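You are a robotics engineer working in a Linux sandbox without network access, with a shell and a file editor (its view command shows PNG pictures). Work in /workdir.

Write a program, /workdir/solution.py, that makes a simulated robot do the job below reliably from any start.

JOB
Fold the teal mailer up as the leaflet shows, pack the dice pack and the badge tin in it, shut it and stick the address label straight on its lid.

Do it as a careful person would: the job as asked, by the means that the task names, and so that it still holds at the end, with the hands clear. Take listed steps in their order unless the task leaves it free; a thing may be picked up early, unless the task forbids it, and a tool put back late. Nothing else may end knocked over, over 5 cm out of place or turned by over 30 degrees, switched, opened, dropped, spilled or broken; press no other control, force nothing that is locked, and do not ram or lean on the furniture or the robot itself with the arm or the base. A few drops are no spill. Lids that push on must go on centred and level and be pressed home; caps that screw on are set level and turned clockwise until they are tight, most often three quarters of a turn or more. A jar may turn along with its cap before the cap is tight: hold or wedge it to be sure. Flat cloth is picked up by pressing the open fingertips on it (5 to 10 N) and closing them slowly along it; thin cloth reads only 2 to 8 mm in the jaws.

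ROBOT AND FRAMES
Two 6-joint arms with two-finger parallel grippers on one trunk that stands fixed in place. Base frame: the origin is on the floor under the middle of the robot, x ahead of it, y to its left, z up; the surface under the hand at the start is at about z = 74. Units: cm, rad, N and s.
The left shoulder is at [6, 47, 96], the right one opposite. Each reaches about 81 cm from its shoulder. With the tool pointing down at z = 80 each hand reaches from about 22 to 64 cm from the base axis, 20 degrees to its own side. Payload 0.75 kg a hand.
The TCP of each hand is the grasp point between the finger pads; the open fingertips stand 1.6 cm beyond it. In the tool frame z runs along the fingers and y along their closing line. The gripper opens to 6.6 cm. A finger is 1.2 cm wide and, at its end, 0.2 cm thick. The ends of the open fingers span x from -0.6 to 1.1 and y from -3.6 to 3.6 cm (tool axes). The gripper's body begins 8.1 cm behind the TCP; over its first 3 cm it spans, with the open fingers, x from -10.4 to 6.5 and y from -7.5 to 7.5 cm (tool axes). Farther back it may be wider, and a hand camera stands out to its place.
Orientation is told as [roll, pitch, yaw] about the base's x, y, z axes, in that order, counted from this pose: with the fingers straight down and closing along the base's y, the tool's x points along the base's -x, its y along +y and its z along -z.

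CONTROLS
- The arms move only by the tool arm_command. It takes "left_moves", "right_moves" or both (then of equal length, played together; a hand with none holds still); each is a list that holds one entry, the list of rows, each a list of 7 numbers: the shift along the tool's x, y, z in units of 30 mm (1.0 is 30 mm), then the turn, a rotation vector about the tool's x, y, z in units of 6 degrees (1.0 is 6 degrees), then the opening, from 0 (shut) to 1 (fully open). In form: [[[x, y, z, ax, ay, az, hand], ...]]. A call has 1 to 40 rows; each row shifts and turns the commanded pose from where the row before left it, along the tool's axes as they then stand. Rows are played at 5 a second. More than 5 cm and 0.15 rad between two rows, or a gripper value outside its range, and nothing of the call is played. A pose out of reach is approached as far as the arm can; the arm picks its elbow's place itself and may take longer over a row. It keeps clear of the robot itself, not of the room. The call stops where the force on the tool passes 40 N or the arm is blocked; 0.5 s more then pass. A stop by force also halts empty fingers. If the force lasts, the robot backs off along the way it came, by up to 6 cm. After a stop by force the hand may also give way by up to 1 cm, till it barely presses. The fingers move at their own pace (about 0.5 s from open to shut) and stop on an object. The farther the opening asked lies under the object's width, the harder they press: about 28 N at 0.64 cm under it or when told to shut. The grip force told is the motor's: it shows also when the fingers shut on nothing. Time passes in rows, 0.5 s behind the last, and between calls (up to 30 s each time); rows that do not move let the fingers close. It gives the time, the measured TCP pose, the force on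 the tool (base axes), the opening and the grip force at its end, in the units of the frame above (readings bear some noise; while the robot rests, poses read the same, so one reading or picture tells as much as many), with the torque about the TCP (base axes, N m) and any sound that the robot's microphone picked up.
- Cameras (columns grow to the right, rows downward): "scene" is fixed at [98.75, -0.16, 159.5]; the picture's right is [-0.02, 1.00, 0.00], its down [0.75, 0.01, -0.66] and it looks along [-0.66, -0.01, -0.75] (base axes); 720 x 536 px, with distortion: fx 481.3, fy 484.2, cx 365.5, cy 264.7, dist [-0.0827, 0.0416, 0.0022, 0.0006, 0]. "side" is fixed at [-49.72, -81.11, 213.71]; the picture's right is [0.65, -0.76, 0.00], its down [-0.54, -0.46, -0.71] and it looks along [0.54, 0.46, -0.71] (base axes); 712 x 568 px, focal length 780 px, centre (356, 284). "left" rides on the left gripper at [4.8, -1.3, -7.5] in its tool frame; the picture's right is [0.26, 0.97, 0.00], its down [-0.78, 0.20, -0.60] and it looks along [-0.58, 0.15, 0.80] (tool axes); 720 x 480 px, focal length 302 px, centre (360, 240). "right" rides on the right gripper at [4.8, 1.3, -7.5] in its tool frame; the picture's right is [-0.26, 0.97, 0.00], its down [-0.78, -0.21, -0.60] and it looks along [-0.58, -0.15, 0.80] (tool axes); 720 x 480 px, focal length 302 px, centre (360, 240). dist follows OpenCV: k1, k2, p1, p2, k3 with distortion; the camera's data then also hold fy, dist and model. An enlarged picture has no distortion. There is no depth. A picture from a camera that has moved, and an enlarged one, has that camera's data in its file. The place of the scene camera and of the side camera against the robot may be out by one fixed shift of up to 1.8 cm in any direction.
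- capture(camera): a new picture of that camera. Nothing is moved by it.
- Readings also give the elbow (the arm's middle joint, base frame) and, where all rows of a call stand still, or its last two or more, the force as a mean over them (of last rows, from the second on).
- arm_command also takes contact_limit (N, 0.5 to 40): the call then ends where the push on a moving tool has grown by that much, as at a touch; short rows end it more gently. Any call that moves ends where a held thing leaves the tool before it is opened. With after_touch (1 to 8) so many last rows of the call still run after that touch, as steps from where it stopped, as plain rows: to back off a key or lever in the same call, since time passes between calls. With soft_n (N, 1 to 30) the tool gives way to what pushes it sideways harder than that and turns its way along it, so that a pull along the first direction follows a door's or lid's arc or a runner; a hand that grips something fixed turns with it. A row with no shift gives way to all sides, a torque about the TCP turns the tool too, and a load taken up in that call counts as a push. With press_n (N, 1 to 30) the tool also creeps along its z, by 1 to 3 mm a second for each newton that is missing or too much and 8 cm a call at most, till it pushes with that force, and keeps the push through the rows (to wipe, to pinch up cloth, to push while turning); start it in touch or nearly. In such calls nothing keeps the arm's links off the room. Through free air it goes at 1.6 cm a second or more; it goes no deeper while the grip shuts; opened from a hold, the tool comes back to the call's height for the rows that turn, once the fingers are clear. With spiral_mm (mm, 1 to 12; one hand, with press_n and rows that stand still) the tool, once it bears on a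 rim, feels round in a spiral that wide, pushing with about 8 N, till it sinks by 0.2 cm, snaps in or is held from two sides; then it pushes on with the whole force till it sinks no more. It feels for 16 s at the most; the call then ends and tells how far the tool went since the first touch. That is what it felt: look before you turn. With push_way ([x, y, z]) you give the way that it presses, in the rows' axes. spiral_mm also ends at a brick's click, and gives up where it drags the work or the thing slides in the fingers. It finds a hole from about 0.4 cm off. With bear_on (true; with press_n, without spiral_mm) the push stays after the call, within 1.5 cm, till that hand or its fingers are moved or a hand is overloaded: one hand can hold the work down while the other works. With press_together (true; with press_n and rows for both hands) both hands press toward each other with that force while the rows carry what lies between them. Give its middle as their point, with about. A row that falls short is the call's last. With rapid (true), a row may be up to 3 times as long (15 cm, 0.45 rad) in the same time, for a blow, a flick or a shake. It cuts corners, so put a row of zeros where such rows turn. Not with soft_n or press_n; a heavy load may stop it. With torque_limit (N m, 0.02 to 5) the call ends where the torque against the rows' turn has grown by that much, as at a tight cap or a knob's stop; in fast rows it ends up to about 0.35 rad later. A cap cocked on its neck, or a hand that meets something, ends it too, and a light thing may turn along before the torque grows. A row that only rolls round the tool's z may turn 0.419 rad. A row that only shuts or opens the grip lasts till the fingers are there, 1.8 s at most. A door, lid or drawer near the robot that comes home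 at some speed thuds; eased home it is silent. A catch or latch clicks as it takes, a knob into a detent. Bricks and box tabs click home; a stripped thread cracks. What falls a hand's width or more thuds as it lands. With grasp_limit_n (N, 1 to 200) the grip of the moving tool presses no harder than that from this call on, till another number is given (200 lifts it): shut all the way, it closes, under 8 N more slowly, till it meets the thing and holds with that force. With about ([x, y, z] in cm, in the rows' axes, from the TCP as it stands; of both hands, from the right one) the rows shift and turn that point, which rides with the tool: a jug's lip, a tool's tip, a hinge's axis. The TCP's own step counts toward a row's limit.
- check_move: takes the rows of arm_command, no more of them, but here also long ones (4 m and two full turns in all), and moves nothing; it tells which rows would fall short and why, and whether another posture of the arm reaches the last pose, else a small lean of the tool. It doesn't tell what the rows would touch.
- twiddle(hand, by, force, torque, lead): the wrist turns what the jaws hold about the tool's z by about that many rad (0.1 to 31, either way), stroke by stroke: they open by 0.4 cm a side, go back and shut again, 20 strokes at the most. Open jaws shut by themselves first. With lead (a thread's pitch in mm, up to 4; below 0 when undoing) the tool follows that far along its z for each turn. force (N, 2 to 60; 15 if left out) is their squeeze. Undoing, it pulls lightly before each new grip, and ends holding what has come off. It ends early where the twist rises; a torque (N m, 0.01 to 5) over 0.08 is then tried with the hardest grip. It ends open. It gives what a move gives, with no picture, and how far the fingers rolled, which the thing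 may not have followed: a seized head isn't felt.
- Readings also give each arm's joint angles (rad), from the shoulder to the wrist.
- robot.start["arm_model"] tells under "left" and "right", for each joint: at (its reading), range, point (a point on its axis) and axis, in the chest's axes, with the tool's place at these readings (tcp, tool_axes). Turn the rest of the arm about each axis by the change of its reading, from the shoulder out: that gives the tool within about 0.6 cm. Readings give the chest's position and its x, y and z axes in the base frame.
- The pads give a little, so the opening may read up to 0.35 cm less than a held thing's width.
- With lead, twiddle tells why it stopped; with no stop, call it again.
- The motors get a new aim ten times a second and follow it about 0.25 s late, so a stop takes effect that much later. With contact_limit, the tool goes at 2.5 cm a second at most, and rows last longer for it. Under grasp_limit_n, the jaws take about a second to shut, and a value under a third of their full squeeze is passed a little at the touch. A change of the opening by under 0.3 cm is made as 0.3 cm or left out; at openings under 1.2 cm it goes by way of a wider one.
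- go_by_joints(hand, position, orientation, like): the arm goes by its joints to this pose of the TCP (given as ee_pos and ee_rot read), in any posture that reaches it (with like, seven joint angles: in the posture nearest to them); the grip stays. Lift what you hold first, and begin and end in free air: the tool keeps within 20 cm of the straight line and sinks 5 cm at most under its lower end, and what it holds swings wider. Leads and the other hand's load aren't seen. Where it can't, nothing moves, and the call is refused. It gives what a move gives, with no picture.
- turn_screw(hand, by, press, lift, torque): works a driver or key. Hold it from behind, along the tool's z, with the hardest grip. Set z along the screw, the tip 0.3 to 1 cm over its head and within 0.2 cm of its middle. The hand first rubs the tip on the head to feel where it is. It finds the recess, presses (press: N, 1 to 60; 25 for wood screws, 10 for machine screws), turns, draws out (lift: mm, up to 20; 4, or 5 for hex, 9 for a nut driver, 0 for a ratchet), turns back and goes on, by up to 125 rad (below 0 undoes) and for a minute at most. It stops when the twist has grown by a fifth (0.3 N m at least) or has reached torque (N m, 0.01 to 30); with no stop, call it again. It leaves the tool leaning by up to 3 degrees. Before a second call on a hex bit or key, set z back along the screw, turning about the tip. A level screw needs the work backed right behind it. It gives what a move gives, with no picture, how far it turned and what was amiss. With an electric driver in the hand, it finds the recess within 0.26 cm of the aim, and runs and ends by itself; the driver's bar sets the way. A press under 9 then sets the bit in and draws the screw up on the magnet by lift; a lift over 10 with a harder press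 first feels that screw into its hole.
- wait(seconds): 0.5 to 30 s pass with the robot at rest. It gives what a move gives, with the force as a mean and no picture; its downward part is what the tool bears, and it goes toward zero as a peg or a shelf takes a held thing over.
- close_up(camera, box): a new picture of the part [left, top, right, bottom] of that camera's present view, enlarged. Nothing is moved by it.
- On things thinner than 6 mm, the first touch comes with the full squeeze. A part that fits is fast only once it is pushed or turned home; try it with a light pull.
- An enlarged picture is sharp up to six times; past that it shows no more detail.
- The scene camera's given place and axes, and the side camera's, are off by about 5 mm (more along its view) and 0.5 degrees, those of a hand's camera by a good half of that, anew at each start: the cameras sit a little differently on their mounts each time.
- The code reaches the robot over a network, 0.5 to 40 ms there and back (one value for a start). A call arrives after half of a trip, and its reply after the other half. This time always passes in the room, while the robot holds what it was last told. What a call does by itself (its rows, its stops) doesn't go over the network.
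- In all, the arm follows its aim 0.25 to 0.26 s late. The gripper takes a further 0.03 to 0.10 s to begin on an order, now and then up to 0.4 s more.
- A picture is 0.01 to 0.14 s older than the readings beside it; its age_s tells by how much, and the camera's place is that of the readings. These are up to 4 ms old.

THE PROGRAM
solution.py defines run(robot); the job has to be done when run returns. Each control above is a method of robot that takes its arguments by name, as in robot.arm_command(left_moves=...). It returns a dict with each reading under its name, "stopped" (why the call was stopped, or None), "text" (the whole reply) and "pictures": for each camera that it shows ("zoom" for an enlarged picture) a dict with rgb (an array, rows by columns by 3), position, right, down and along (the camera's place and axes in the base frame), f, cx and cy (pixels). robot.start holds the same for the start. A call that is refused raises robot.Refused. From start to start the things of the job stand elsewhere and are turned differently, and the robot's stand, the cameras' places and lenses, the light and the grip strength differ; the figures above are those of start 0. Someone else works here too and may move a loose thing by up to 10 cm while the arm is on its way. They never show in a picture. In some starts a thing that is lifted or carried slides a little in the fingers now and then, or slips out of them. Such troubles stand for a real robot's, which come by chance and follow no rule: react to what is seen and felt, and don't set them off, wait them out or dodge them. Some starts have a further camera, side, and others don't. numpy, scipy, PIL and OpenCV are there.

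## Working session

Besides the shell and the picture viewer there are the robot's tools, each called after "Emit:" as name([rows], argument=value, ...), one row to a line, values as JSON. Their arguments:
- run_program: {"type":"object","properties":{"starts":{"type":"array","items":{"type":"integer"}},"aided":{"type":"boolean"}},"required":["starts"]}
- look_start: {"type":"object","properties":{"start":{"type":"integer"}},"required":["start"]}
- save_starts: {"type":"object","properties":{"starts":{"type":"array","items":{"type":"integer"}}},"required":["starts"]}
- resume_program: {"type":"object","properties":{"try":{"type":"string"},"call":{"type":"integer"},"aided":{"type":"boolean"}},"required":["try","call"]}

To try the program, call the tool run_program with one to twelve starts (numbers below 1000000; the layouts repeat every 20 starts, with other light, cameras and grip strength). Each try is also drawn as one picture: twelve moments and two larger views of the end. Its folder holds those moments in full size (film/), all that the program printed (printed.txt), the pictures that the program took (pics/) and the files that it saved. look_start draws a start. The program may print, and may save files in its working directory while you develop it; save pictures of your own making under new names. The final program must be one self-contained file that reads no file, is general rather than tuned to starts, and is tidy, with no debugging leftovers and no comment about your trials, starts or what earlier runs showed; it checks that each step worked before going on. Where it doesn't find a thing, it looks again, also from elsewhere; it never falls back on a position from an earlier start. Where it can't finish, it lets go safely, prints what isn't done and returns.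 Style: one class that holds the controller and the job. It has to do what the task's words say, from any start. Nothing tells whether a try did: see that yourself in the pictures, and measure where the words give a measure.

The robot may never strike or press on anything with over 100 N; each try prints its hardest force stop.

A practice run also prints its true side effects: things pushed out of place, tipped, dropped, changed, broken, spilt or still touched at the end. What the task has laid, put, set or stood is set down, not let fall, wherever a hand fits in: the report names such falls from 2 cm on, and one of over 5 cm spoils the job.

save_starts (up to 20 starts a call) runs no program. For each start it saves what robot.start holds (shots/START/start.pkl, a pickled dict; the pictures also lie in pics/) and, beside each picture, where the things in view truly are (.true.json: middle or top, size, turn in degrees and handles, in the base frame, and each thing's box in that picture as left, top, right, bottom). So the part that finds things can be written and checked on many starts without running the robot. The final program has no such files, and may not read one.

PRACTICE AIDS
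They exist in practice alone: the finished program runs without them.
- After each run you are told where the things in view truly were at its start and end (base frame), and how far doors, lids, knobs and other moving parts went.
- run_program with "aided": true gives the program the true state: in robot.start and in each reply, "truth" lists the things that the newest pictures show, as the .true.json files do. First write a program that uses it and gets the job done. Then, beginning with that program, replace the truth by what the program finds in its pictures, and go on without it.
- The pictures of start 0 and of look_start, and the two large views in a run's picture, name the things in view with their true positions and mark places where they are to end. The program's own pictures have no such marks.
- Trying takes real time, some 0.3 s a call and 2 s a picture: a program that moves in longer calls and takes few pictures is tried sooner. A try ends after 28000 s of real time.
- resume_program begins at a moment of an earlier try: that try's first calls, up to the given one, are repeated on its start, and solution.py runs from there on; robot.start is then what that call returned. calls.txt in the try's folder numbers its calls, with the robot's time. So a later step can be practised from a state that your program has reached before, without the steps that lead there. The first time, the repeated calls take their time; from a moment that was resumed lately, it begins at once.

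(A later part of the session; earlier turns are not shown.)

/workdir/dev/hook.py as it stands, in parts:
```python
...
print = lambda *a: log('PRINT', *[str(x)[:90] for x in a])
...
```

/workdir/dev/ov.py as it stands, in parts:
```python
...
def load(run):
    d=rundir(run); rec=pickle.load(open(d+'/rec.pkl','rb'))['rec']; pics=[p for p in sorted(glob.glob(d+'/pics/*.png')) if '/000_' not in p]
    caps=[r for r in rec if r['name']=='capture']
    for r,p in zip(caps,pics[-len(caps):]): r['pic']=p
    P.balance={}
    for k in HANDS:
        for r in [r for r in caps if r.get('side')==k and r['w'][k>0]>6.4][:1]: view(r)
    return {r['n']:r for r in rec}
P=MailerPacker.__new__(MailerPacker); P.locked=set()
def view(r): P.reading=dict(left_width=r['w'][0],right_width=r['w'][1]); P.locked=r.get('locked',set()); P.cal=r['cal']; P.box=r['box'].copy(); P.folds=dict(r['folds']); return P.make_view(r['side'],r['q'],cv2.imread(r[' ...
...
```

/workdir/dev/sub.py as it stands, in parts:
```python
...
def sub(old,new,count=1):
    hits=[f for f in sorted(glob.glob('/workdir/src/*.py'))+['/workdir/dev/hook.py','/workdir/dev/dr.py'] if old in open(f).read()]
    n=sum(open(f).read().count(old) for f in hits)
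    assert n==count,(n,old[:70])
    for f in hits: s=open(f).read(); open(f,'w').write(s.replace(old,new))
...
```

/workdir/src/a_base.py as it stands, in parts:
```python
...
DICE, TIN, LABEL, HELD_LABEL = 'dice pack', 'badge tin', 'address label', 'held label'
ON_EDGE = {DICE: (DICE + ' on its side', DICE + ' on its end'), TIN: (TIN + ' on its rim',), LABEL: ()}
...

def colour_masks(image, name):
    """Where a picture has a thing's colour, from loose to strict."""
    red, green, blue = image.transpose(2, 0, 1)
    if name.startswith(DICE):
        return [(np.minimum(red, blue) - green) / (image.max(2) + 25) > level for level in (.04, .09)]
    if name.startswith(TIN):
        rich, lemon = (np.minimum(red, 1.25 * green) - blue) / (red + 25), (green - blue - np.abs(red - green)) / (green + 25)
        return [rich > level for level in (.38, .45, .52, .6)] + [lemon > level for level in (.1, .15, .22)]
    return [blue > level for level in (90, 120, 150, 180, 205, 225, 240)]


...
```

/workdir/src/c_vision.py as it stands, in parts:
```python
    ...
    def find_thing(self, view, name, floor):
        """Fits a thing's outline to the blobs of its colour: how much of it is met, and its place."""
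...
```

```bash
cd /workdir && sed -n 400,800p src/d_job.py
```

```text
        self.go(LEFT, key(*tuck_grip(LEFT, -6, 70), push=0), key(*tuck_grip(LEFT, -4, 50)))
        self.unpinch(LEFT, key((-16, -4, 22)))
        self.release_strip()
        self.stand_by(RIGHT)
        self.folds.update({'lid': 1, 'tuck': 45})

    def shut_lid(self, lever):
        """Two fingertips astride the tuck's crease curl it in, lead it behind the front wall and press the lid home."""
        def faces(lid, tuck, r):
            folds = {'back': 89, 'lid': lid + 1, 'tuck': tuck}
            return on_panel(folds, 'lid', -2.5, 21.73 - r, 0)[0], on_panel(folds, 'tuck', -2.5, 21.73 + r, 0)[0]

        def hand(back):
            return lean(LEFT, 6, back, -90)

        def astride(lid, tuck, r):
            on_lid, on_tuck = faces(lid, tuck, r)
            span = on_lid - on_tuck
            R = hand(np.degrees(np.arctan2(span[2], span[1])))
            return key((on_lid + on_tuck) / 2, R, np.linalg.norm(span) / SPAN, 3, 3 * R[:, 2], finger=0)

        def shove(lid, back, force):
            return key(faces(lid, 90, 2.6)[0], hand(back), None, 6, -force * UP, -near)

        near = -np.sign(hand(0)[1, 1])
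        first = self.folds['lid'] + self.folds['back'] - 90
        curl = np.linspace((first + 1, min(self.folds['tuck'], 55), lever), (first + 9, 112, 3), 4)
        above = faces(*curl[0])[1] + [0, .3, 4]
        self.press_strip()
        self.swing({LEFT: key(above + [-12, -7, 1], hand(45), 1)})
        self.go(LEFT, key(above + [0, -5, 1]), key(above, hand(first + 4), finger=near), key(rows=2),
                *[key(faces(*state)[1], hand(first - less), jaw, 4, -force * UP) for state, less, jaw, force in
                  zip(curl, (0, 3, 8, 12), (1, 1, .95, .75), (0, 2, 3, 3))], key(rows=2))
        self.go(LEFT, *[astride(lid, 128, 3.2) for lid in np.linspace(first + 14, 62, 9)], astride(67, 122, 2.9), key(rows=2))
        self.go(LEFT, shove(73, 25, 1), shove(77, 16, 1))
        self.release_strip()
        self.go(LEFT, shove(85, 0, 2), shove(90, -8, 3), shove(92, -10, 6))
        self.wait(6)
        self.stand_by(RIGHT)
        self.leave(LEFT, key(faces(88, 90, 2.6)[0]), key((-4, -4, 14)))
        self.folds.update({'lid': 90, 'tuck': 90})

    def press_lid(self):
        """Presses a lid home whose tuck flap is in already."""
        self.swing({LEFT: key((-6, -3, 15), lean(LEFT, 12), .8)})
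        self.go(LEFT, key((0, -2.5, 10)), key((0, -2.5, 6), push=-7 * UP, rows=14))
        self.wait(4)
        self.leave(LEFT, key((0, -2.5, 7), rows=2), key((-4, -4, 14)))
        self.folds.update({'lid': 90, 'tuck': 90})

    # The loose things

    def look_over(self, side, spot, height, floor=0):
        """A view of a spot on the table from above."""
        heading = np.arctan2(spot[1] - SHOULDERS[side][1], spot[0] - SHOULDERS[side][0])
        at, Q = self.in_box((*spot[:2], heading))
        self.swing({side: key(at + Q @ vec(-height * .4, 0, floor + height), Q @ ry(-10) @ DOWN, 1)})
        return self.look(side)

    def seek(self, side, name):
        """Looks for a thing where it was last seen, then from one spot after another, and closes in on it."""
        floor = FEEDER_TOP if name == LABEL else 0
        spots = [(self.places[name], 13)] if name in self.places else []
        for spot, height in spots + [(spot, 22) for spot in SEARCH[side]]:
            for _ in range(4):
                try:
                    view = self.look_over(side, spot, height, floor)
                except RuntimeError:
                    break
                fits = {stance: self.find_thing(view, stance, floor) for stance in (name, *ON_EDGE[name])}
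                stance = max(fits, key=lambda stance: fits[stance][0] + .1 * (stance == name))
                met, place = fits[stance]
                if met < .35:
                    break
                if met > .65 and height < 20 and np.linalg.norm(place[:2] - spot[:2]) < 4:
                    if stance == name:
                        self.places[name] = place
                        return place
                    self.lay_flat(stance, place)
                spot, height = place, 13
        raise RuntimeError(f'the {name} is not to be seen')

    def lay_flat(self, stance, place):
        """Takes a thing that has come to stand on its edge by its ends, tips it well past its balance and lets go."""
        at, Q = self.in_box(place)
        middle = at + UP * SHAPES[stance][:, 2].max() / 2
        tips = [[(middle + R[:, 2] * .8, R) for R in (about @ lean(LEFT, aside, 0, 180) @ ry(back + half) for half in (-by, by))]
                for aside in (0, 15, -15) for back in (0, 15, -15) for about in (Q, Q @ rz(180)) for by in (25, -25)]
        (grip, R), (over, tipped) = max(tips, key=lambda poses: min(.2, self.room(LEFT, poses)))
        self.swing({LEFT: key(grip - R[:, 2] * 7 + UP * 4, R, 1)})
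        self.go(LEFT, key(grip - R[:, 2] * 7), key(grip, rows=8), key(jaw=0, rows=4), key(rows=2), key(grip + UP * .7, rows=2),
                key(over + UP * .7, tipped), key(over + UP * .2, rows=2))
        self.go(LEFT, key(jaw=1, rows=6), key(over - tipped[:, 2] * 7 + UP * 2))

    def room(self, side, poses):
        """How much room the joints, and the hand before the robot's own platform, have in (tip, tool axes) poses."""
        least = .6
        for at, wanted in poses:
            try:
                q = self.solve(side, at - wanted @ TIP, wanted)
            except RuntimeError:
                return -np.inf
            tcp, R = self.true_pose(side, q, self.cal[side])
            x, _, z = (tcp + HAND_CORNERS @ R.T).T
            gap = np.maximum(x - PLATFORM[0], z - PLATFORM[1]).min()
            askew = np.linalg.norm(turn_vector(R.T @ box_frame(self.box)[1] @ wanted))
            least = min(least, (q - Q_LOW).min() - askew, (Q_HIGH - q).min() - askew, q[4] - .1, gap / 4)
        return least

    def grasp_for(self, name, place):
        """The left hand's axes for taking a thing: across its width if it can, with the fingers clear of its neighbour."""
        at, Q = self.in_box(place)
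        others = [self.in_box(spot)[0] for other, spot in self.places.items() if other not in (name, LABEL)]
        choices = []
        for angle in range(0, 360, 90 if name == DICE else 20):
            about = (Q if name == DICE else np.eye(3)) @ rz(angle)
            awkward = sum(max(0, 5 - np.linalg.norm(at + about[:, 0] * x - other)) for other in others for x in (-3.6, 3.6))
            awkward += .7 * (name == DICE and angle % 180 == 0)
            for aside, back in ((0, 14), (0, 24), (0, 4), (8, 14), (-8, 14)):
                R = about @ lean(LEFT, aside, back, 180)
                room = self.room(LEFT, [(at + shift, R) for shift in (UP * .75, UP * 5, UP * 5 - R[:, 2] * 7)])
                choices.append((room - awkward - .02 * abs(aside) - .01 * abs(back - 14) + .05 * about[0, 0], R))
        return at + UP * .75, max(choices, key=lambda choice: choice[0])[1]

    def pick(self, name):
        """Takes a thing off the table, once it has been seen in its place from right above and between the open fingers."""
        def unmoved():
            return np.linalg.norm(seen[:2] - place[:2]) < 1.2 and (name == TIN or abs(np.sin(seen[2] - place[2])) < .15)

        place = self.seek(LEFT, name)
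        for _ in range(5):
            at, R = self.grasp_for(name, place)
            self.swing({LEFT: key(at - R[:, 2] * 7 + UP * 4, R, 1)})
            self.go(LEFT, key(at - R[:, 2] * 7))
            met, seen = self.find_thing(self.look(LEFT), name, 0)
            if met > .6 and unmoved():
                place, at = seen, self.in_box(seen)[0] + UP * .75
                self.go(LEFT, key(at - R[:, 2] * 2.5), key(at, rows=4), key(rows=2))
                met, seen = self.find_thing(self.look(LEFT), name, 0)
                if met > .4 and unmoved():
                    break
            self.go(LEFT, key(at + UP * 11))
            place = seen if met > .6 else self.seek(LEFT, name)
        else:
            raise RuntimeError(f'the {name} does not lie still')
        self.go(LEFT, key(jaw=0, rows=4), key(rows=2))
        if self.width(LEFT) > 1.3:
            self.go(LEFT, key(at + UP * 4.5, rows=3))
        if self.width(LEFT) < 1.3:
            raise RuntimeError(f'the {name} was missed')

    def put(self, at, back_off):
        """Sets the held thing down and lets go."""
        self.go(LEFT, key(at + UP * 2), key(at, rows=4), key(rows=2))
        held = self.width(LEFT)
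        self.go(LEFT, key(jaw=min(1, (held + 1.1) / SPAN), rows=3), key(rows=3), key(at + back_off))
        if held < 1.3:
            raise RuntimeError('it slipped out of the fingers')

    def clutter(self, spot):
        """How far the colours around a spot differ, which is little where the table is bare."""
        view = self.look_over(LEFT, spot, 18)
        pixels = project(vec(*spot, TABLE) + DISC, view['eye'], view['axes'])[0]
        colours = cv2.GaussianBlur(view['image'], (0, 0), 1.5) + 10
        return np.ptp(np.percentile(sample(colours[..., 2] / colours.sum(2), pixels), (1, 99)))

    def make_room(self):
        """Moves a thing aside that lies where the left side wall is to be worked."""
        def in_the_way(name):
            return 27 < self.places[name][0] < 61 and self.places[name][1] < 31

        def move_aside(name):
            spot = min(SPARE_SPOTS, key=lambda spot: max(self.clutter(spot), .03))
            self.pick(name)
            at = self.in_box((*spot, 0))[0] + UP * .8
            turns = [rz(angle) @ self.goal(LEFT)[1] for angle in sorted(range(-180, 180, 30), key=abs)]
            R = max(turns, key=lambda R: min(.3, self.room(LEFT, [(at, R), (at + UP * 10, R)])))
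            self.swing({LEFT: key(at + UP * 4.5, R)})
            self.put(at, UP * 10)
            self.places[name] = vec(*spot, 0)
            self.seek(LEFT, name)
            self.stand_by(LEFT)

        for name in (DICE, TIN):
            self.seek(LEFT, name)
        self.stand_by(LEFT)
        for name in (DICE, TIN):
            self.insist(lambda: move_aside(name), lambda: not in_the_way(name))

    def is_packed(self, name):
        return name in self.places and (np.abs(self.in_box(self.places[name])[0][:2]) < (7, 4.2)).all()

    def look_inside(self, name):
        self.go(LEFT, key((0, -2, 11), jaw=1))
        met, place = self.find_thing(self.look(LEFT), name, CARD)
        if met > .4 and abs(self.in_box(place)[0][0]) < 7:
            self.places[name] = place
        self.go(LEFT, key((-18, -6, 14)))
        self.stand_by(LEFT)

    def pack(self, name, x):
        """Carries a thing low to the mailer and sets it down inside; one that got lost may have landed there too."""
        R = lean(LEFT, 0, 14, 180)
        try:
            self.pick(name)
            self.swing({LEFT: key((-26, -1, 5.3), R)})
            self.go(LEFT, key((-15, -2, 5.3)), key((-13, -2, 8.5)), key((x, -1.5, 8.5)), key((x, -.5, 6)))
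            self.put(vec(x, -.5, 1.1), vec(0, -1.5, 8))
        except RuntimeError as trouble:
            print('Trying again:', trouble)
            self.withdraw()
            self.swing({LEFT: key((-18, -6, 14), R, 1)})
        self.look_inside(name)

    def peel_label(self):
        """The right hand pinches the label's free corner and lifts it off the feeder; returns its bearing on the label."""
        place = self.seek(RIGHT, LABEL)
        middle, Q = self.in_box((*place[:2], SQUARE + (place[2] - SQUARE + np.pi / 2) % np.pi - np.pi / 2))
        corner = middle + Q @ LABEL_CORNER + UP * FEEDER_TOP

        def ease(choice):
            bearing, by = choice
            R, landing = Q @ rz(-bearing) @ lean(RIGHT, by), rz(-bearing) @ lean(RIGHT, 79)
            poses = [(corner + shift, R) for shift in (0, R[:, 2] * (-3, -3, 0), UP * 8, UP * 8 - R[:, 2] * 5)]
            poses += [(LABEL_SPOT + LABEL_CORNER + shift, landing) for shift in (UP, UP * 6, vec(12, -2, 10))]
            return min(self.room(RIGHT, poses), .3) - .004 * abs(bearing - 18) - .015 * (72 - by)

        bearing, by = max(((bearing, by) for bearing in range(-6, 28, 3) for by in (72, 66, 60)), key=ease)
        R = Q @ rz(-bearing) @ lean(RIGHT, by)
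        way = unit(R[:, 2] * [1, 1, 0])
        self.swing({RIGHT: key(corner - way * 5 + UP * 10, R, .4)})
        self.go(RIGHT, key(corner - way * 3), key(corner, rows=5), key(rows=3), key(jaw=0, rows=4), key(rows=4))
        self.go(RIGHT, *[key(corner + Q @ vec(0, y, z), rows=6) for y, z in ((0, 1), (0, 2.5), (.5, 5), (0, 8))])
        return bearing

    def lay_label(self):
        """Lines the label up over the lid and lands it far corner first; the left hand holds it while the right slips out."""
        def landing(height, by):
            slack = 9.2 - np.sqrt(9.2 ** 2 - min(height, 3.3) ** 2)
            return key(corner + unit([-6.9, 6.1, 0]) * slack + UP * height, about @ lean(RIGHT, by), rows=6)

        bearing = self.peel_label()
        corner, about = LABEL_SPOT + LABEL_CORNER, rz(-bearing)
        self.swing({RIGHT: key(corner + [12, -2, 10], about @ lean(RIGHT, 76))})
        self.go(RIGHT, key(corner + UP * 6, about @ lean(RIGHT, 80)), key(rows=5))
        middle, Q = self.see_label(HELD_LABEL, 6)
        spin = rz(-min(np.degrees(np.arctan2(Q[1, 0], Q[0, 0])), WIDEST_BEARING - bearing))
        corner, about = LABEL_SPOT + spin @ (corner - middle), spin @ about
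        self.go(RIGHT, *[landing(height, 80) for height in (6, 3.5, 2.5, 1.6)], landing(1, 78))
        spot = LABEL_SPOT + [-1.7, .5, 0]
        self.swing({LEFT: key(spot + [-3, 0, 7], lean(LEFT, 20, 0, -90), .55)})
        self.go(LEFT, key(spot + UP * 3), key(spot + UP, rows=2), key(spot, push=-7 * UP, rows=5), key(rows=3))
        self.go(RIGHT, key(jaw=.15, rows=3, finger=lower(about @ lean(RIGHT, 78))), key(rows=3))
        self.go(RIGHT, key(self.goal(RIGHT)[0] + about @ [3, 0, 0], rows=6), key(corner + [10, -3, 6]))
        self.labelled = True
        self.stand_by(RIGHT)
        self.leave(LEFT, key(spot + [-1, 0, 5]))

    def see_label(self, name, height):
        """Middle and axes of the label at a height over the lid."""
        met, place = 0, None
        for x, y in ((-1, -1), (-3, -4), (-3, 2)):
            if met < .65:
                self.swing({LEFT: key(LABEL_SPOT + [x, y, height + 10], lean(LEFT, 6, 3), 1)})
                met, place = max((met, place), self.find_thing(self.look(LEFT), name, LID_TOP + height), key=lambda found: found[0])
        if met < .45:
            raise RuntimeError('the label is not to be seen over the lid')
        middle, Q = self.in_box(place)
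        return middle + UP * LID_TOP, Q * [np.sign(Q[0, 0]), np.sign(Q[0, 0]), 1]

    def rub_label(self):
        """Presses the label on all over."""
        middle, Q = self.see_label(LABEL, 0)
        dabs = []
        for spread in (1.4, 3.8, 6.2):
            for y in (0, 1.4, 2.8, -1.4, -2.8):
                at = middle + Q[:, 1] * y
                dabs += [key(at + UP * .8, Q @ lean(LEFT, 0, 8), spread / SPAN, 2), key(at, push=-4 * UP, rows=3),
                         key(at + UP * .8, push=0, rows=2)]
        self.go(LEFT, key(middle + UP * 3), *dabs)
        self.leave(LEFT, key(middle + UP * 6))

    # The job

    def find_mailer(self):
        self.park()
        self.box = self.search_card([self.look(side) for side in HANDS])
        self.insist(lambda: self.calibrate(FIRST_LOOKS), lambda: self.sightings)

    def square_up(self):
        self.lay(FOR_LID, lambda: self.drag(FOR_LID, 11.5, 2.5))
        self.insist(lambda: self.calibrate(SECOND_LOOKS), lambda: len(self.sightings) > 1)

    def fold_back(self):
        def next_step():
            if self.folds['back'] < 54:
                return self.raise_back()
            return self.set_back() if self.lies_at(FOR_BACK, 1.8) else self.drag(FOR_BACK, 16, -2.5)

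        self.insist(next_step, lambda: self.folds['back'] > 87,
                    {'back': (0, 110), 'lid': (-4, 28), 'left back ear': (-60, 10), 'right back ear': (-60, 10)}, tries=12)

    def fold_front(self):
        self.lay(FOR_FRONT, lambda: self.drag(FOR_FRONT, 16, -2.5))
        self.insist(self.raise_front, lambda: self.folds['front'] > 10, {'front': (0, 40), 'left front ear': (0, 40)}, tries=6)
        self.insist(self.set_front, lambda: self.folds['front'] > 85,
                    {'front': (0, 110), 'left front ear': (-60, 20), 'right front ear': (-60, 20)})

    def fold_ears_in(self, side):
        ears = {f'{HANDS[side]} {wall} ear': (-70, 110) for wall in ('front', 'back')}
        self.bring(side, FOR_SIDE[side])
        self.insist(lambda: self.fold_ears(side), lambda: all(self.folds[ear] > 75 for ear in ears), ears)

    def fold_side(self, side):
        outer, top, inner = (f'{HANDS[side]} {name}' for name in ('outer wall', 'wall top', 'inner wall'))
        heels = cycle((3 * (side == RIGHT), 0))
        self.insist(lambda: self.pry_side(side, next(heels)), lambda: self.folds[outer] > 7, {outer: (0, 40)}, tries=6)
        self.insist(lambda: self.raise_side(side), lambda: self.folds[outer] > 35, {outer: (0, 80)})
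        if side == RIGHT:
            self.bring(side, FOR_REST)
        self.insist(lambda: self.crease_side(side), lambda: self.folds[top] + self.folds[inner] > 25,
                    {top: (0, 70), outer: (30, 70)})

    def lock_side(self, side):
        outer, top, inner = (f'{HANDS[side]} {name}' for name in ('outer wall', 'wall top', 'inner wall'))
        self.clicked = False
        self.insist(lambda: self.roll_side(side), lambda: self.clicked and self.folds[outer] > 82,
                    {outer: (38, 94), top: (30, 94), inner: (2, 110)})
        self.locked |= {name for name in NAMES if name.startswith(HANDS[side]) and 'wing' not in name}
        self.folds.update(dict.fromkeys(self.locked, 90))
        self.unpinch(-side)

    def pack_things(self):
        for name, x in ((TIN, 3.3), (DICE, -3.3)):
            self.insist(lambda: self.pack(name, x), lambda: self.is_packed(name), tries=6)

    def fold_wings(self):
        self.outlook = HIGH_OUTLOOK
        for side in HANDS:
            name = HANDS[side] + ' wing'
            self.insist(lambda: self.fold_wing(side), lambda: self.folds[name] > 87, {name: (0, 110), 'lid': (-10, 18)})

    def shut(self):
        def next_step():
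            if self.folds['lid'] > 22:
                return self.press_lid() if self.folds['lid'] > 66 else self.reopen()
            if not self.lies_at(FOR_REST, 2.2):
                return self.put_back()
            return self.crease_tuck() if self.folds['tuck'] < 25 else self.shut_lid(next(levers))

        levers = cycle((4.3, 4.9, 3.6))
        self.insist(next_step, lambda: self.folds['lid'] > 76 and self.mismatch < .2, {'lid': (-10, 94), 'tuck': (-46, 90)}, tries=14)

    def stick_label(self):
        self.insist(self.lay_label, lambda: self.labelled, tries=3)
        self.rub_label()
        self.survey()
        middle, Q = self.see_label(LABEL, 0)
        if np.linalg.norm(middle - LABEL_SPOT) > 1.5 or abs(Q[1, 0]) > .1:
            raise RuntimeError('the label sits askew')

    def stages(self):
        return [('finding the mailer', self.find_mailer),
                ('making room', self.make_room),
                ('laying the mailer square', self.square_up),
                ('folding the back wall', self.fold_back),
                ('folding the front wall', self.fold_front),
                ('folding the left ears', lambda: self.fold_ears_in(LEFT)),
                ('raising the left wall', lambda: self.fold_side(LEFT)),
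                ('locking the left wall', lambda: self.lock_side(LEFT)),
                ('folding the right ears', lambda: self.fold_ears_in(RIGHT)),
                ('raising the right wall', lambda: self.fold_side(RIGHT)),
                ('locking the right wall', lambda: self.lock_side(RIGHT)),
                ('packing', self.pack_things),
                ('folding the wings', self.fold_wings),
                ('shutting the lid', self.shut),
                ('sticking the label on', self.stick_label)]

    def run(self):
        stages = self.stages()
        for i, (_, stage) in enumerate(stages):
            try:
                stage()
            except RuntimeError as trouble:
                print(f"Not done: {', '.join(name for name, _ in stages[i:])} ({trouble}).")
                break
        else:
            print('The mailer is folded, packed, shut and labelled.')
        try:
            self.withdraw()
        except RuntimeError as trouble:
            print(f'The hands are not parked ({trouble}).')


def run(robot):
    MailerPacker(robot).run()
```

```bash
cd /workdir && cat dev/ov.py dev/xstand.py dev/x219.py dev/sub.py; cat dev/hook.py; ls runs | tail -8
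```

```text
# ov.py run n [n..]: overlays of the looks that end at these calls (surveys: both hands).  importable for offline tests
import sys,glob,pickle,copy,time,os
exec(''.join(open(f).read() for f in sorted(glob.glob(os.environ.get('SRC','/workdir/src')+'/*.py'))))
def rundir(run): return sorted(glob.glob('/workdir/runs/*'))[-1] if run=='.' else sorted(glob.glob(f'/workdir/runs/{run}*'))[0]
def load(run):
    d=rundir(run); rec=pickle.load(open(d+'/rec.pkl','rb'))['rec']; pics=[p for p in sorted(glob.glob(d+'/pics/*.png')) if '/000_' not in p]
    caps=[r for r in rec if r['name']=='capture']
    for r,p in zip(caps,pics[-len(caps):]): r['pic']=p
    P.balance={}
    for k in HANDS:
        for r in [r for r in caps if r.get('side')==k and r['w'][k>0]>6.4][:1]: view(r)
    return {r['n']:r for r in rec}
P=MailerPacker.__new__(MailerPacker); P.locked=set()
def view(r): P.reading=dict(left_width=r['w'][0],right_width=r['w'][1]); P.locked=r.get('locked',set()); P.cal=r['cal']; P.box=r['box'].copy(); P.folds=dict(r['folds']); return P.make_view(r['side'],r['q'],cv2.imread(r['pic'])[...,::-1])
def draw(w,pose=None,folds=None,grid=True):
    im=np.ascontiguousarray(w['image'][...,::-1]).astype(np.uint8)
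    if pose is None: return im
    im[...,2][w['hidden']>.5]=np.minimum(im[...,2][w['hidden']>.5],200)+40
    e=P.card_edges(w,pose,folds,.2); fr=P.card_frames(pose,folds); px=project(np.einsum('nij,nj->ni',fr[0][e[1]],e[0])+fr[1][e[1]],w['eye'],w['axes'])[0]
    for p,s in zip(px,e[4]): cv2.circle(im,tuple(np.round(p).astype(int)),2,(0,255,255) if s else (0,0,255),-1)
    g=GRID[sample(w['hidden'],GRID)<.1]; bad=np.isfinite(P.card_depths(w,g,*fr).min(1))!=(sample(w['teal'],g)>.5)
    for p in g[bad]: cv2.circle(im,tuple(p.astype(int)),4,(255,0,255),1)
    return im
def sheet(ims,cols=2,w=640,rows=330):
    ims=[cv2.resize(i[:rows],(w,w*rows//720),interpolation=cv2.INTER_AREA) for i in ims]
    while len(ims)%cols: ims.append(ims[0]*0)
    cv2.imwrite('/workdir/v/a.png',np.vstack([np.hstack(ims[i:i+cols]) for i in range(0,len(ims),cols)]))
if __name__=='__main__':
    ims=[]; R=None
    for a in sys.argv[1:]:
        if R is None or a.endswith(':'): R=load(a.rstrip(':')); continue
        n=int(a); r=R[n]
        for k in ((n-1,n) if 'after' in r else (n,)):
            im=draw(view(R[k]),*r.get('after',())); cv2.putText(im,str(k),(5,25),0,.8,(0,0,255),2); ims.append(im)
    sheet(ims)

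def _room(s):
    for name in (DICE, TIN):
        place = s.seek(LEFT, name)
        at, Q = s.in_box(place); at = at + UP * .9
        opts = [(Q if name == DICE else np.eye(3)) @ rz(a) for a in ((90, 270) if name == DICE else range(0, 360, 30))]
        def rm(c):
            A, sg = c
            return s.room(LEFT, [(at + UP * z, A @ lean(LEFT, 0, sg * b, 180)) for b, z in ((45, 0), (45, 5), (20, 5), (0, 5), (-20, 5), (-45, 5), (-45, 2))])
        A, sg = max(((A, sg) for A in opts for sg in (1, -1)), key=rm); log('room', rm((A, sg)))
        R = A @ lean(LEFT, 0, sg * 45, 180)
        s.swing({LEFT: key(at + UP * 9, R, 1)}); s.go(LEFT, key(at + UP * 3), key(at, rows=4), key(jaw=0, rows=4), key(rows=3), key(at + UP * 5))
        h = 2.7 if name == DICE else 2.35
        s.go(LEFT, key(R=A @ lean(LEFT, 0, 0, 180)), key(R=A @ lean(LEFT, 0, -sg * 45, 180)), key(at + UP * (h - .9), rows=8), key(rows=3), key(jaw=1, rows=6), key(at + UP * 12, rows=8))
        s.look(LEFT); log('STOOD', name, vec(*s.T[name]['centre']))
        s.pick(name); log('PICKED', s.width(LEFT))
        s.put(s.goal(LEFT)[0] - UP * 4.45, UP * 10); s.look(LEFT); log('END', name, vec(*s.T[name]['centre']))
        s.stand_by(LEFT)
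Dev.make_room = _room

_init=Dev.__init__
def _i(s,robot):
    _init(s,robot); s.cal,s.balance=pickle.loads(base64.b64decode('gASVJQIAAAAAAAB9lChK/////4wWbnVtcHkuX2NvcmUubXVsdGlhcnJheZSMDF9yZWNvbnN0cnVjdJSTlIwFbnVtcHmUjAduZGFycmF5lJOUSwCFlEMBYpSHlFKUKEsBSw+FlGgEjAVkdHlwZZSTlIwCZjiUiYiHlFKUKEsDjAE8lE5OTkr/////Sv////9LAHSUYolDeC66JDAwRoo/owDtKFgjVD/pmQhRVHljvzEzqRT51Ja/iNo0IL7PkD9KcjsIIfumP6hj3zIsycq/f1/wWLogxD96E5JS9pmav7lUbLOpSLq/d35egGiEsD8gy6UHwyrVP5nuAl5fqGy/4N/BzPDvZr8Id57H67Zgv5R0lGJLAWgDaAZLAIWUaAiHlFKUKEsBSw+FlGgQiUN4ZeSJ78kLpb8mKFJ9OPGAv7kNaVfEeYM/x5nPko2IvD+t1Yti2AOiP37Hj7xdD6A/R+gVmPXEyj/8zBeOkwrEv0bi2ctRnx8/DyXqpaVF0D8KNc5MvwqkP1ccSwwVepI/3W4AaBIPWj+jauQr3d1sP8K2dRyii1Y/lHSUYnV9lChK/////2gDaAZLAIWUaAiHlFKUKEsBSwOFlGgNjAJmNJSJiIeUUpQoSwNoEU5OTkr/////Sv////9LAHSUYolDDIcWiT8AAIA/ppt0P5R0lGJLAWgDaAZLAIWUaAiHlFKUKEsBSwOFlGgiiUMMKkGePwAAgD8uR2M/lHSUYnWGlC4='))
    s.locked={n for n in NAMES if n.split()[0] in ('left','right') and 'wing' not in n}; s.folds.update(dict.fromkeys(list(s.locked)+['front','back'],90))
    s.box=vec(37.3,2.2,np.radians(-91)); s.places={TIN:vec(37.4,-.7,0),DICE:vec(56.4,47.4,1.7)}; s.sightings=[1,2]; s.gauge=vec(-.6,.3,0)
    s.park(); s.stand_by(*HANDS); s.survey()
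Dev.__init__=_i
import glob
def sub(old,new,count=1):
    hits=[f for f in sorted(glob.glob('/workdir/src/*.py'))+['/workdir/dev/hook.py','/workdir/dev/dr.py'] if old in open(f).read()]
    n=sum(open(f).read().count(old) for f in hits)
    assert n==count,(n,old[:70])
    for f in hits: s=open(f).read(); open(f,'w').write(s.replace(old,new))
def redo(name,new):
    """replaces a whole function or method"""
    import re
    for f in sorted(glob.glob('/workdir/src/*.py')):
        s=open(f).read(); m=re.search(r'^( {0,4})def '+name+r'\(.*\n(?:\1 +.*\n|\n(?=\1 +\S))*',s,re.M)
        if m: open(f,'w').write(s[:m.start()]+new.lstrip('\n')+s[m.end()+(not new):]); return
    raise KeyError(name)


# ---- development wrapper (never in the final build)
import base64, copy, pickle, time, traceback, inspect
LOG = open('log.txt', 'w')
def log(*a):
    LOG.write(' '.join(str(np.round(x, 1).tolist()) if isinstance(x, (np.ndarray, float, list)) else str(x) for x in a).replace(',', '').replace('-0.0', '0') + '\n'); LOG.flush()
print = lambda *a: log('PRINT', *[str(x)[:90] for x in a])
def short(n): return ''.join(w[0] for w in {'front': 'front wall', 'back': 'back wall', 'tuck': 'tuck flap'}.get(n, n.replace(' wing', ' lid wing')).split())
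AB = {short(n): n for n in NAMES[1:]}
KEEP = ('balance', 'labelled', 'outlook', 'locked', 'box', 'folds', 'places', 'clicked', 'cal', 'sense', 'finger', 'sent', 'aim', 'push', 'jaw', 'gauge', 'T', 'TF', 'shown')
class Dev(MailerPacker):
    n = 0; gauge = None; fmax = 0
    def __init__(s, robot):
        s.T = {}; s.TF = {}; s.shown = {}; s.rec = []; s.marks = {}; s.pics = 0; s.t0 = time.process_time()
        super().__init__(robot)
        if STATE:
            s.__dict__.update(pickle.loads(base64.b64decode(STATE))); s.sightings = [1, 2]
    def state(s): return copy.deepcopy({k: getattr(s, k) for k in KEEP} | {'n': s.n})
    def where(s): return '<'.join([f.function for f in inspect.stack(0) if f.function not in ('call', 'play', 'move', 'go', '<lambda>', 'insist', 'send', '<module>', 'where', 'wrapped', 'run')][:3])
    def call(s, name, **a):
        r = super().call(name, **a); s.n += 1
        for t in r.get('truth', []):
            s.T[t['name']] = t
            if 'now' in t: s.TF[AB.get(''.join(w[0] for w in t['name'][12:].split()), t['name'])] = t['now']
        if 'click' in r['text']: log(s.n, 'CLICK', s.where())
        elif 'heard' in r['text']: log(s.n, [l for l in r['text'].split('\n') if 'heard' in l], s.where())
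        if r['stopped']: log(s.n, 'STOP', r['stopped'][11:75], s.where())
        s.rec.append(dict(n=s.n, name=name, where=s.where(), t=s.reading['clock'], w=[s.width(k) for k in HANDS], F=[s.reading[h + '_ft_force'] for h in HANDS.values()], tip=[s.tip(k) for k in HANDS], goal=[s.goal(k)[0] for k in HANDS]))
        return r
    def play(s, steps):
        names = {f.function for f in inspect.stack(0)}
        if not PEEK or PEEK[0] not in names or names & {'swing', 'leave', 'press_strip', 'pin', 'steady'}: return super().play(steps)
        n = PEEK[1]
        for i in range(0, max(map(len, steps.values())), n):
            part = {k: p[i:i + n] for k, p in steps.items() if p[i:i + n]}; old = dict(s.TF); super().play(part); m = s.n
            for cam in PEEK[2:]: s.call('capture', camera=cam)
            log(m, *[x for k in part for x in ('LR'[k > 0], s.tip(k), s.tip(k) - s.goal(k)[0], '%.2f' % s.width(k), vec(*s.reading[HANDS[k] + '_ft_force']).round().astype(int))], *['%s=%.0f' % (short(k), v) for k, v in s.TF.items() if abs(v - old.get(k, 0)) > 1.5], s.label_truth())
    def label_truth(s, always=0):
        t, b = s.T.get(LABEL), s.true_box()
        if not always and 'label' not in PEEK[0] or t is None: return ''
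        o, B = box_frame(b); return vec(*(B.T @ (t['centre'] - o) - LABEL_SPOT), (t['yaw'] - np.degrees(b[2]) + 90) % 180 - 90)
    def true_box(s):
        m = s.T.get('teal mailer')
        return None if m is None else vec(*m['centre'][:2], np.radians(m['yaw']))
    def look(s, side):
        v = super().look(side)
        s.rec[-1].update(locked=set(s.locked), side=side, q=v['q'], cal=copy.deepcopy(s.cal), box=s.box.copy(), folds=dict(s.folds), TF=dict(s.TF), T=copy.deepcopy({k: t for k, t in s.T.items() if 'now' not in t}), gauge=s.gauge)
        return v
    def fit_arms(s, sightings):
        g = super().fit_arms(sightings); b = s.true_box()
        if b is not None: s.gauge = s.box - b
        log(s.n, 'cal agree %.2f' % g, 'edges', [int(v['edges'][4].sum()) for v in sightings[-1][1]], 'box', s.box * [1, 1, 57.3], 'gauge', None if b is None else s.gauge * [1, 1, 57.3])
        if VERBOSE:
            for k in HANDS: log('   ', np.degrees(s.cal[k][:6]), s.cal[k][6:12] * 10, np.degrees(s.cal[k][12:]))
        return g
    def fit_card(s, views, *a):
        r = super().fit_card(views, *a); s.quality = (int(r[2].sum()), int(100 * r[2].sum() / max(1, len(r[2]))), int(100 * s.outline_error(views, r[0], r[1]))); return r
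    def survey(s, scan=None):
        try: super().survey(scan)
        finally:
            s.marks['s%d' % s.n] = s.state()
            s.rec[-1].update(scan=scan, after=(s.box.copy(), dict(s.folds))); b = s.true_box()
            out = []
            for k, v in s.folds.items():
                t = s.TF.get(k, np.nan if b is None else 0); old = s.shown.get(k, (0, 0))
                if k in (scan or {}) or abs(v - old[0]) > 5 or abs(t - old[1]) > 5: out.append('%s %.0f/%.0f' % (short(k), v, t)); s.shown[k] = (v, t)
            log(s.n, s.rec[-3]['where'].split('<')[-1][:12] if len(s.rec) > 2 else '', s.box * [1, 1, 57.3] if b is None or s.gauge is None else (s.box - b - s.gauge) * [1, 1, 57.3], *s.quality, '|', *out)
    def find_thing(s, view, name, floor):
        met, p = super().find_thing(view, name, floor); t = s.T.get(name); s.rec[-1].update(thing=name, floor=floor)
        e = '' if p is None else p * [1, 1, 57.3] if t is None or s.gauge is None else vec(*(p[:2] - t['centre'][:2] - s.gauge[:2]), 0 if name == TIN else (np.degrees(p[2]) - t['yaw'] + 90) % 180 - 90)
        log(s.n, ' ', name.split()[-1], 'met %.2f' % met, e); return met, p
    def see_label(s, *a):
        m, Q = super().see_label(*a); log(s.n, 'label off', (m - LABEL_SPOT)[:2], float(np.degrees(Q[1, 0])), 'true', s.label_truth(1)); return m, Q
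    def clutter(s, spot):
        c = super().clutter(spot); log(s.n, 'clutter', spot, '%.3f' % c); return c
    def stages(s):
        def wrap(i, name, f):
            def wrapped():
                s.marks[i] = s.state(); log(f'== {i} {name} @{s.n} t={s.reading["clock"]:.0f} cpu={time.process_time() - s.t0:.0f}')
                f()
            return name, wrapped
        return [wrap(i, *st) for i, st in enumerate(super().stages())][FIRST:LAST + 1]
    def withdraw(s):
        s.marks.setdefault('w%d' % s.n, s.state()); s.marks.setdefault(LAST + 1, s.state()); super().withdraw()
def run(robot):
    d = Dev(robot)
    try: d.run()
    except Exception: log('EXC', traceback.format_exc()[-700:])
    finally:
        log('END', d.n, 't', d.reading['clock']); pickle.dump(dict(rec=d.rec, marks=d.marks), open('rec.pkl', 'wb'))
137_start219
137_start423
137_start631
137_start844
138_start215
139_start219
140_start13
140_start6
```

```bash
cd /workdir && python3 - <<'E'
import sys; sys.path.insert(0,'dev')
from sub import *
sub('''def colour_masks(image, name):''','''def filled(mask):
    """The blobs of a mask, each filled up to its convex hull."""
    hulls = np.zeros(mask.shape, np.uint8)
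    for contour in cv2.findContours(mask.astype(np.uint8), cv2.RETR_EXTERNAL, cv2.CHAIN_APPROX_SIMPLE)[0]:
        cv2.fillConvexPoly(hulls, cv2.convexHull(contour), 1)
    return hulls


def colour_masks(image, name):''')
sub('''        return [(np.minimum(red, blue) - green) / (image.max(2) + 25) > level for level in (.04, .09)]
''','''        purple = (np.minimum(red, blue) - green) / (image.max(2) + 25)
        return [purple > .04, purple > .09, filled(purple > .07)]
''')
E
cat > /tmp/t1.py <<'E'
import sys; sys.path.insert(0,'/workdir/dev')
from ov import *
for run in sys.argv[1:]:
    R=load(run)
    for n,r in R.items():
        if r.get('thing','').startswith(DICE) and 'pic' in r:
            w=view(r); out=[]
            for st in (DICE,*ON_EDGE[DICE]):
                met,p=P.find_thing(w,st,r['floor']); out.append('%.2f'%met)
            t=r['T'].get(DICE)
            print(run,n,r['where'][:30],out,None if t is None else np.round(t['centre'],1))
E
python3 /tmp/t1.py 140_start6 140_start13 139_start219; ls runs | awk -F_ '{print $1}' | uniq -c | tail -15 | paste -sd' '
```

```text
140_start6 24 look<look<look_over ['0.93', '0.45', '0.44'] [42.4 33.5 74.9]
140_start6 26 look<look<look_over ['0.94', '0.39', '0.47'] [42.4 33.5 74.9]
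140_start6 33 look<look<look_over ['0.51', '0.45', '0.89'] [42.4 33.5 76.7]
140_start6 35 look<look<look_over ['0.51', '0.46', '0.89'] [42.4 33.5 76.7]
140_start6 37 look<look<look_over ['0.51', '0.46', '0.90'] [42.4 33.5 76.7]
140_start6 39 look<look<look_over ['0.51', '0.46', '0.89'] [42.4 33.5 76.7]
140_start6 41 look<look<look_over ['0.42', '0.57', '0.64'] [42.4 33.5 76.7]
140_start6 43 look<look<look_over ['0.51', '0.46', '0.90'] [42.4 33.5 76.7]
140_start6 45 look<look<look_over ['0.52', '0.45', '0.91'] [42.4 33.5 76.7]
140_start6 47 look<look<look_over ['0.52', '0.46', '0.92'] [42.4 33.5 76.7]
140_start6 49 look<look<look_over ['0.00', '0.00', '0.00'] [42.4 33.5 76.7]
140_start6 51 look<look<look_over ['0.57', '0.53', '0.46'] [42.4 33.5 76.7]
140_start6 53 look<look<look_over ['0.59', '0.46', '0.93'] [42.4 33.5 76.7]
140_start6 55 look<look<look_over ['0.50', '0.45', '0.90'] [42.4 33.5 76.7]
140_start6 57 look<look<look_over ['0.51', '0.46', '0.91'] [42.4 33.5 76.7]
140_start6 59 look<look<look_over ['0.00', '0.00', '0.00'] [42.4 33.5 76.7]
140_start6 61 look<look<look_over ['0.00', '0.00', '0.00'] [42.4 33.5 76.7]
140_start6 63 look<look<look_over ['0.60', '0.43', '0.52'] [42.4 33.5 76.7]
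140_start6 65 look<look<look_over ['0.57', '0.47', '0.91'] [42.4 33.5 76.7]
140_start6 67 look<look<look_over ['0.51', '0.46', '0.88'] [42.4 33.5 76.7]
140_start6 69 look<look<look_over ['0.49', '0.46', '0.89'] [42.4 33.5 76.7]
140_start6 71 look<look<look_over ['0.00', '0.00', '0.00'] [42.4 33.5 76.7]
140_start13 24 look<look<look_over ['0.92', '0.61', '0.56'] [37.8 39.6 74.9]
140_start13 26 look<look<look_over ['0.92', '0.61', '0.50'] [37.8 39.6 74.9]
140_start13 33 look<look<look_over ['0.44', '0.80', '0.93'] [37.8 39.7 76.7]
140_start13 36 look<look<look_over ['0.94', '0.54', '0.47'] [38.  36.  74.9]
140_start13 39 look<look<pick ['0.99', '0.45', '0.42'] [38.  36.  74.9]
140_start13 41 look<look<pick ['0.99', '0.31', '0.55'] [38.  36.  74.9]
139_start219 7 look<look<look_over ['0.46', '0.97', '0.46'] [54.3 44.7 75.8]
139_start219 10 look<look<look_over ['0.49', '0.97', '0.48'] [51.7 43.2 75.8]
139_start219 13 look<look<look_over ['0.45', '0.97', '0.47'] [49.  41.8 75.8]
139_start219 16 look<look<look_over ['0.40', '0.97', '0.51'] [46.7 39.9 75.8]
139_start219 19 look<look<look_over ['0.41', '0.88', '0.49'] [44.7 37.8 75.8]
139_start219 21 look<look<look_over ['0.39', '0.94', '0.53'] [44.7 37.8 75.8]
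139_start219 24 look<look<look_over ['0.31', '0.98', '0.75'] [43.2 35.7 75.8]
139_start219 27 look<look<look_over ['0.29', '0.97', '0.90'] [42.2 33.5 75.8]
139_start219 30 look<look<look_over ['0.00', '0.00', '0.00'] [43.1 35.8 75.8]
139_start219 32 look<look<look_over ['0.33', '0.91', '0.63'] [43.1 35.8 75.8]
139_start219 34 look<look<look_over ['0.31', '0.97', '0.83'] [43.1 35.8 75.8]
139_start219 37 look<look<look_over ['0.30', '0.94', '0.70'] [42.4 33.6 75.8]
139_start219 40 look<look<look_over ['0.36', '0.97', '0.66'] [43.3 36.1 75.8]
139_start219 43 look<look<look_over ['0.00', '0.00', '0.00'] [42.6 33.7 75.8]
139_start219 45 look<look<look_over ['0.30', '0.39', '0.37'] [42.6 33.7 75.8]
139_start219 47 look<look<look_over ['0.39', '0.94', '0.56'] [42.6 33.7 75.8]
139_start219 49 look<look<look_over ['0.42', '0.95', '0.93'] [42.6 33.7 75.8]
139_start219 52 look<look<look_over ['0.38', '0.97', '0.63'] [43.5 36.1 75.8]
139_start219 55 look<look<look_over ['0.45', '0.97', '0.83'] [42.8 33.7 75.8]
139_start219 58 look<look<look_over ['0.00', '0.00', '0.00'] [43.6 36.1 75.8]
139_start219 68 look<look<look_inside ['0.00', '0.00', '0.00'] [43.6 36.1 75.8]
139_start219 74 look<look<look_over ['0.00', '0.00', '0.00'] [43.6 36.1 75.8]
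139_start219 76 look<look<look_over ['0.31', '0.94', '0.82'] [43.6 36.1 75.8]
139_start219 78 look<look<look_over ['0.31', '0.97', '0.79'] [43.6 36.1 75.8]
139_start219 81 look<look<look_over ['0.30', '0.94', '0.72'] [42.9 33.8 75.8]
139_start219 84 look<look<look_over ['0.35', '0.98', '0.68'] [43.7 36.1 75.8]
139_start219 87 look<look<look_over ['0.00', '0.00', '0.00'] [43.1 33.8 75.8]
139_start219 89 look<look<look_over ['0.39', '0.87', '0.76'] [43.1 33.8 75.8]
139_start219 91 look<look<look_over ['0.43', '0.96', '0.92'] [43.1 33.8 75.8]
139_start219 94 look<look<look_over ['0.36', '0.98', '0.65'] [43.9 36.3 75.8]
139_start219 97 look<look<look_over ['0.45', '0.98', '0.84'] [43.2 33.9 75.8]
139_start219 100 look<look<look_over ['0.00', '0.00', '0.00'] [44.  36.  75.8]
139_start219 102 look<look<look_over ['0.00', '0.00', '0.00'] [44.  36.  75.8]
139_start219 104 look<look<look_over ['0.31', '0.93', '0.00'] [44.  36.  75.8]
139_start219 106 look<look<look_over ['0.32', '0.97', '0.80'] [44.  36.  75.8]
139_start219 109 look<look<look_over ['0.30', '0.95', '0.74'] [43.4 33.5 75.8]
139_start219 112 look<look<look_over ['0.36', '0.98', '0.68'] [44.1 35.8 75.8]
139_start219 115 look<look<look_over ['0.00', '0.00', '0.00'] [43.4 33.3 75.8]
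139_start219 125 look<look<look_inside ['0.00', '0.00', '0.00'] [43.4 33.3 75.8]
139_start219 131 look<look<look_over ['0.00', '0.00', '0.00'] [43.4 33.3 75.8]
139_start219 133 look<look<look_over ['0.29', '0.93', '0.89'] [43.4 33.3 75.8]
139_start219 135 look<look<look_over ['0.44', '0.97', '0.93'] [43.4 33.3 75.8]
139_start219 138 look<look<look_over ['0.37', '0.97', '0.63'] [44.3 35.6 75.8]
139_start219 141 look<look<look_over ['0.44', '0.96', '0.81'] [43.6 33.2 75.8]
139_start219 144 look<look<look_over ['0.00', '0.40', '0.48'] [44.4 35.6 75.8]
139_start219 146 look<look<look_over ['0.32', '0.97', '0.78'] [44.4 35.6 75.8]
139_start219 149 look<look<look_over ['0.29', '0.96', '0.75'] [43.8 33.2 75.8]
139_start219 152 look<look<look_over ['0.35', '0.97', '0.68'] [44.6 35.3 75.8]
139_start219 155 look<look<look_over ['0.37', '0.86', '0.79'] [43.8 32.8 75.8]
139_start219 157 look<look<look_over ['0.44', '0.98', '0.93'] [43.8 32.8 75.8]
139_start219 160 look<look<look_over ['0.36', '0.97', '0.63'] [44.7 35.  75.8]
139_start219 163 look<look<look_over ['0.45', '0.98', '0.83'] [43.8 32.7 75.8]
139_start219 166 look<look<look_over ['0.00', '0.00', '0.00'] [44.7 34.9 75.8]
139_start219 168 look<look<look_over ['0.00', '0.00', '0.00'] [44.7 34.9 75.8]
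139_start219 170 look<look<look_over ['0.39', '0.93', '0.47'] [44.7 34.9 75.8]
139_start219 172 look<look<look_over ['0.31', '0.98', '0.81'] [44.7 34.9 75.8]
139_start219 175 look<look<look_over ['0.37', '0.97', '0.62'] [45.6 37.3 75.8]
139_start219 178 look<look<look_over ['0.44', '0.97', '0.81'] [44.8 34.8 75.8]
139_start219 181 look<look<look_over ['0.00', '0.00', '0.00'] [45.5 37.2 75.8]
139_start219 190 look<look<look_inside ['0.00', '0.00', '0.00'] [45.5 37.2 75.8]
139_start219 196 look<look<look_over ['0.00', '0.00', '0.00'] [45.5 37.2 75.8]
139_start219 198 look<look<look_over ['0.30', '0.92', '0.84'] [45.5 37.2 75.8]
139_start219 200 look<look<look_over ['0.46', '0.97', '0.85'] [45.5 37.2 75.8]
139_start219 203 look<look<look_over ['0.29', '0.95', '0.77'] [45.  34.9 75.8]
139_start219 206 look<look<look_over ['0.35', '0.97', '0.69'] [45.6 37.2 75.8]
139_start219 209 look<look<look_over ['0.28', '0.48', '0.58'] [45.1 34.9 75.8]
139_start219 211 look<look<look_over ['0.42', '0.96', '0.92'] [45.1 34.9 75.8]
139_start219 214 look<look<look_over ['0.35', '0.98', '0.69'] [45.7 37.3 75.8]
139_start219 217 look<look<look_over ['0.40', '0.98', '0.84'] [45.3 35.  75.8]
139_start219 220 look<look<look_over ['0.32', '0.89', '0.57'] [45.9 37.3 75.8]
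139_start219 222 look<look<look_over ['0.30', '0.97', '0.82'] [45.9 37.3 75.8]
139_start219 225 look<look<look_over ['0.30', '0.94', '0.70'] [45.4 34.9 75.8]
139_start219 228 look<look<look_over ['0.32', '0.97', '0.73'] [45.9 37.2 75.8]
139_start219 231 look<look<look_over ['0.00', '0.00', '0.22'] [45.3 34.6 75.8]
139_start219 233 look<look<look_over ['0.00', '0.00', '0.00'] [45.3 34.6 75.8]
139_start219 235 look<look<look_over ['0.36', '0.91', '0.56'] [45.3 34.6 75.8]
139_start219 237 look<look<look_over ['0.44', '0.97', '0.93'] [45.3 34.6 75.8]
139_start219 240 look<look<look_over ['0.36', '0.97', '0.66'] [45.9 36.9 75.8]
139_start219 243 look<look<look_over ['0.44', '0.96', '0.78'] [45.3 34.4 75.8]
139_start219 246 look<look<look_over ['0.00', '0.22', '0.24'] [46.1 36.5 75.8]
139_start219 255 look<look<look_inside ['0.00', '0.00', '0.00'] [46.1 36.5 75.8]
139_start219 261 look<look<look_over ['0.00', '0.00', '0.00'] [46.1 36.5 75.8]
139_start219 263 look<look<look_over ['0.30', '0.93', '0.84'] [46.1 36.5 75.8]
139_start219 265 look<look<look_over ['0.31', '0.97', '0.81'] [46.1 36.5 75.8]
139_start219 268 look<look<look_over ['0.30', '0.94', '0.74'] [45.5 34.2 75.8]
139_start219 271 look<look<look_over ['0.36', '0.98', '0.68'] [46.2 36.4 75.8]
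139_start219 274 look<look<look_over ['0.42', '0.60', '0.71'] [45.7 34.3 75.8]
139_start219 276 look<look<look_over ['0.30', '0.97', '0.92'] [45.7 34.3 75.8]
139_start219 279 look<look<look_over ['0.37', '0.97', '0.64'] [46.4 36.7 75.8]
139_start219 282 look<look<look_over ['0.29', '0.96', '0.78'] [45.7 34.3 75.8]
139_start219 285 look<look<look_over ['0.31', '0.87', '0.56'] [46.4 36.6 75.8]
139_start219 287 look<look<look_over ['0.31', '0.97', '0.82'] [46.4 36.6 75.8]
139_start219 290 look<look<look_over ['0.29', '0.96', '0.76'] [45.8 34.2 75.8]
139_start219 293 look<look<look_over ['0.36', '0.97', '0.68'] [46.5 36.7 75.8]
139_start219 296 look<look<look_over ['0.00', '0.26', '0.31'] [45.6 33.9 74.9]
139_start219 298 look<look<look_over ['0.00', '0.00', '0.00'] [45.6 33.9 74.9]
139_start219 300 look<look<look_over ['0.94', '0.40', '0.00'] [45.6 33.9 74.9]
139_start219 302 look<look<look_over ['0.97', '0.41', '0.57'] [45.6 33.9 74.9]
139_start219 305 look<look<pick ['0.99', '0.48', '0.51'] [45.6 33.9 74.9]
139_start219 307 look<look<pick ['1.00', '0.35', '0.54'] [45.6 33.9 74.9]
139_start219 315 look<look<look_inside ['0.95', '0.48', '0.44'] [37.6  5.5 75.2]
      1 126       1 127       1 128       1 129       1 130      12 131       1 132       1 133       1 134      12 135      12 136      12 137       1 138       1 139       2 140
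```

```bash
cd /workdir && X=xstand dev/mk 0 1 && echo ok
```

```text
ok
```

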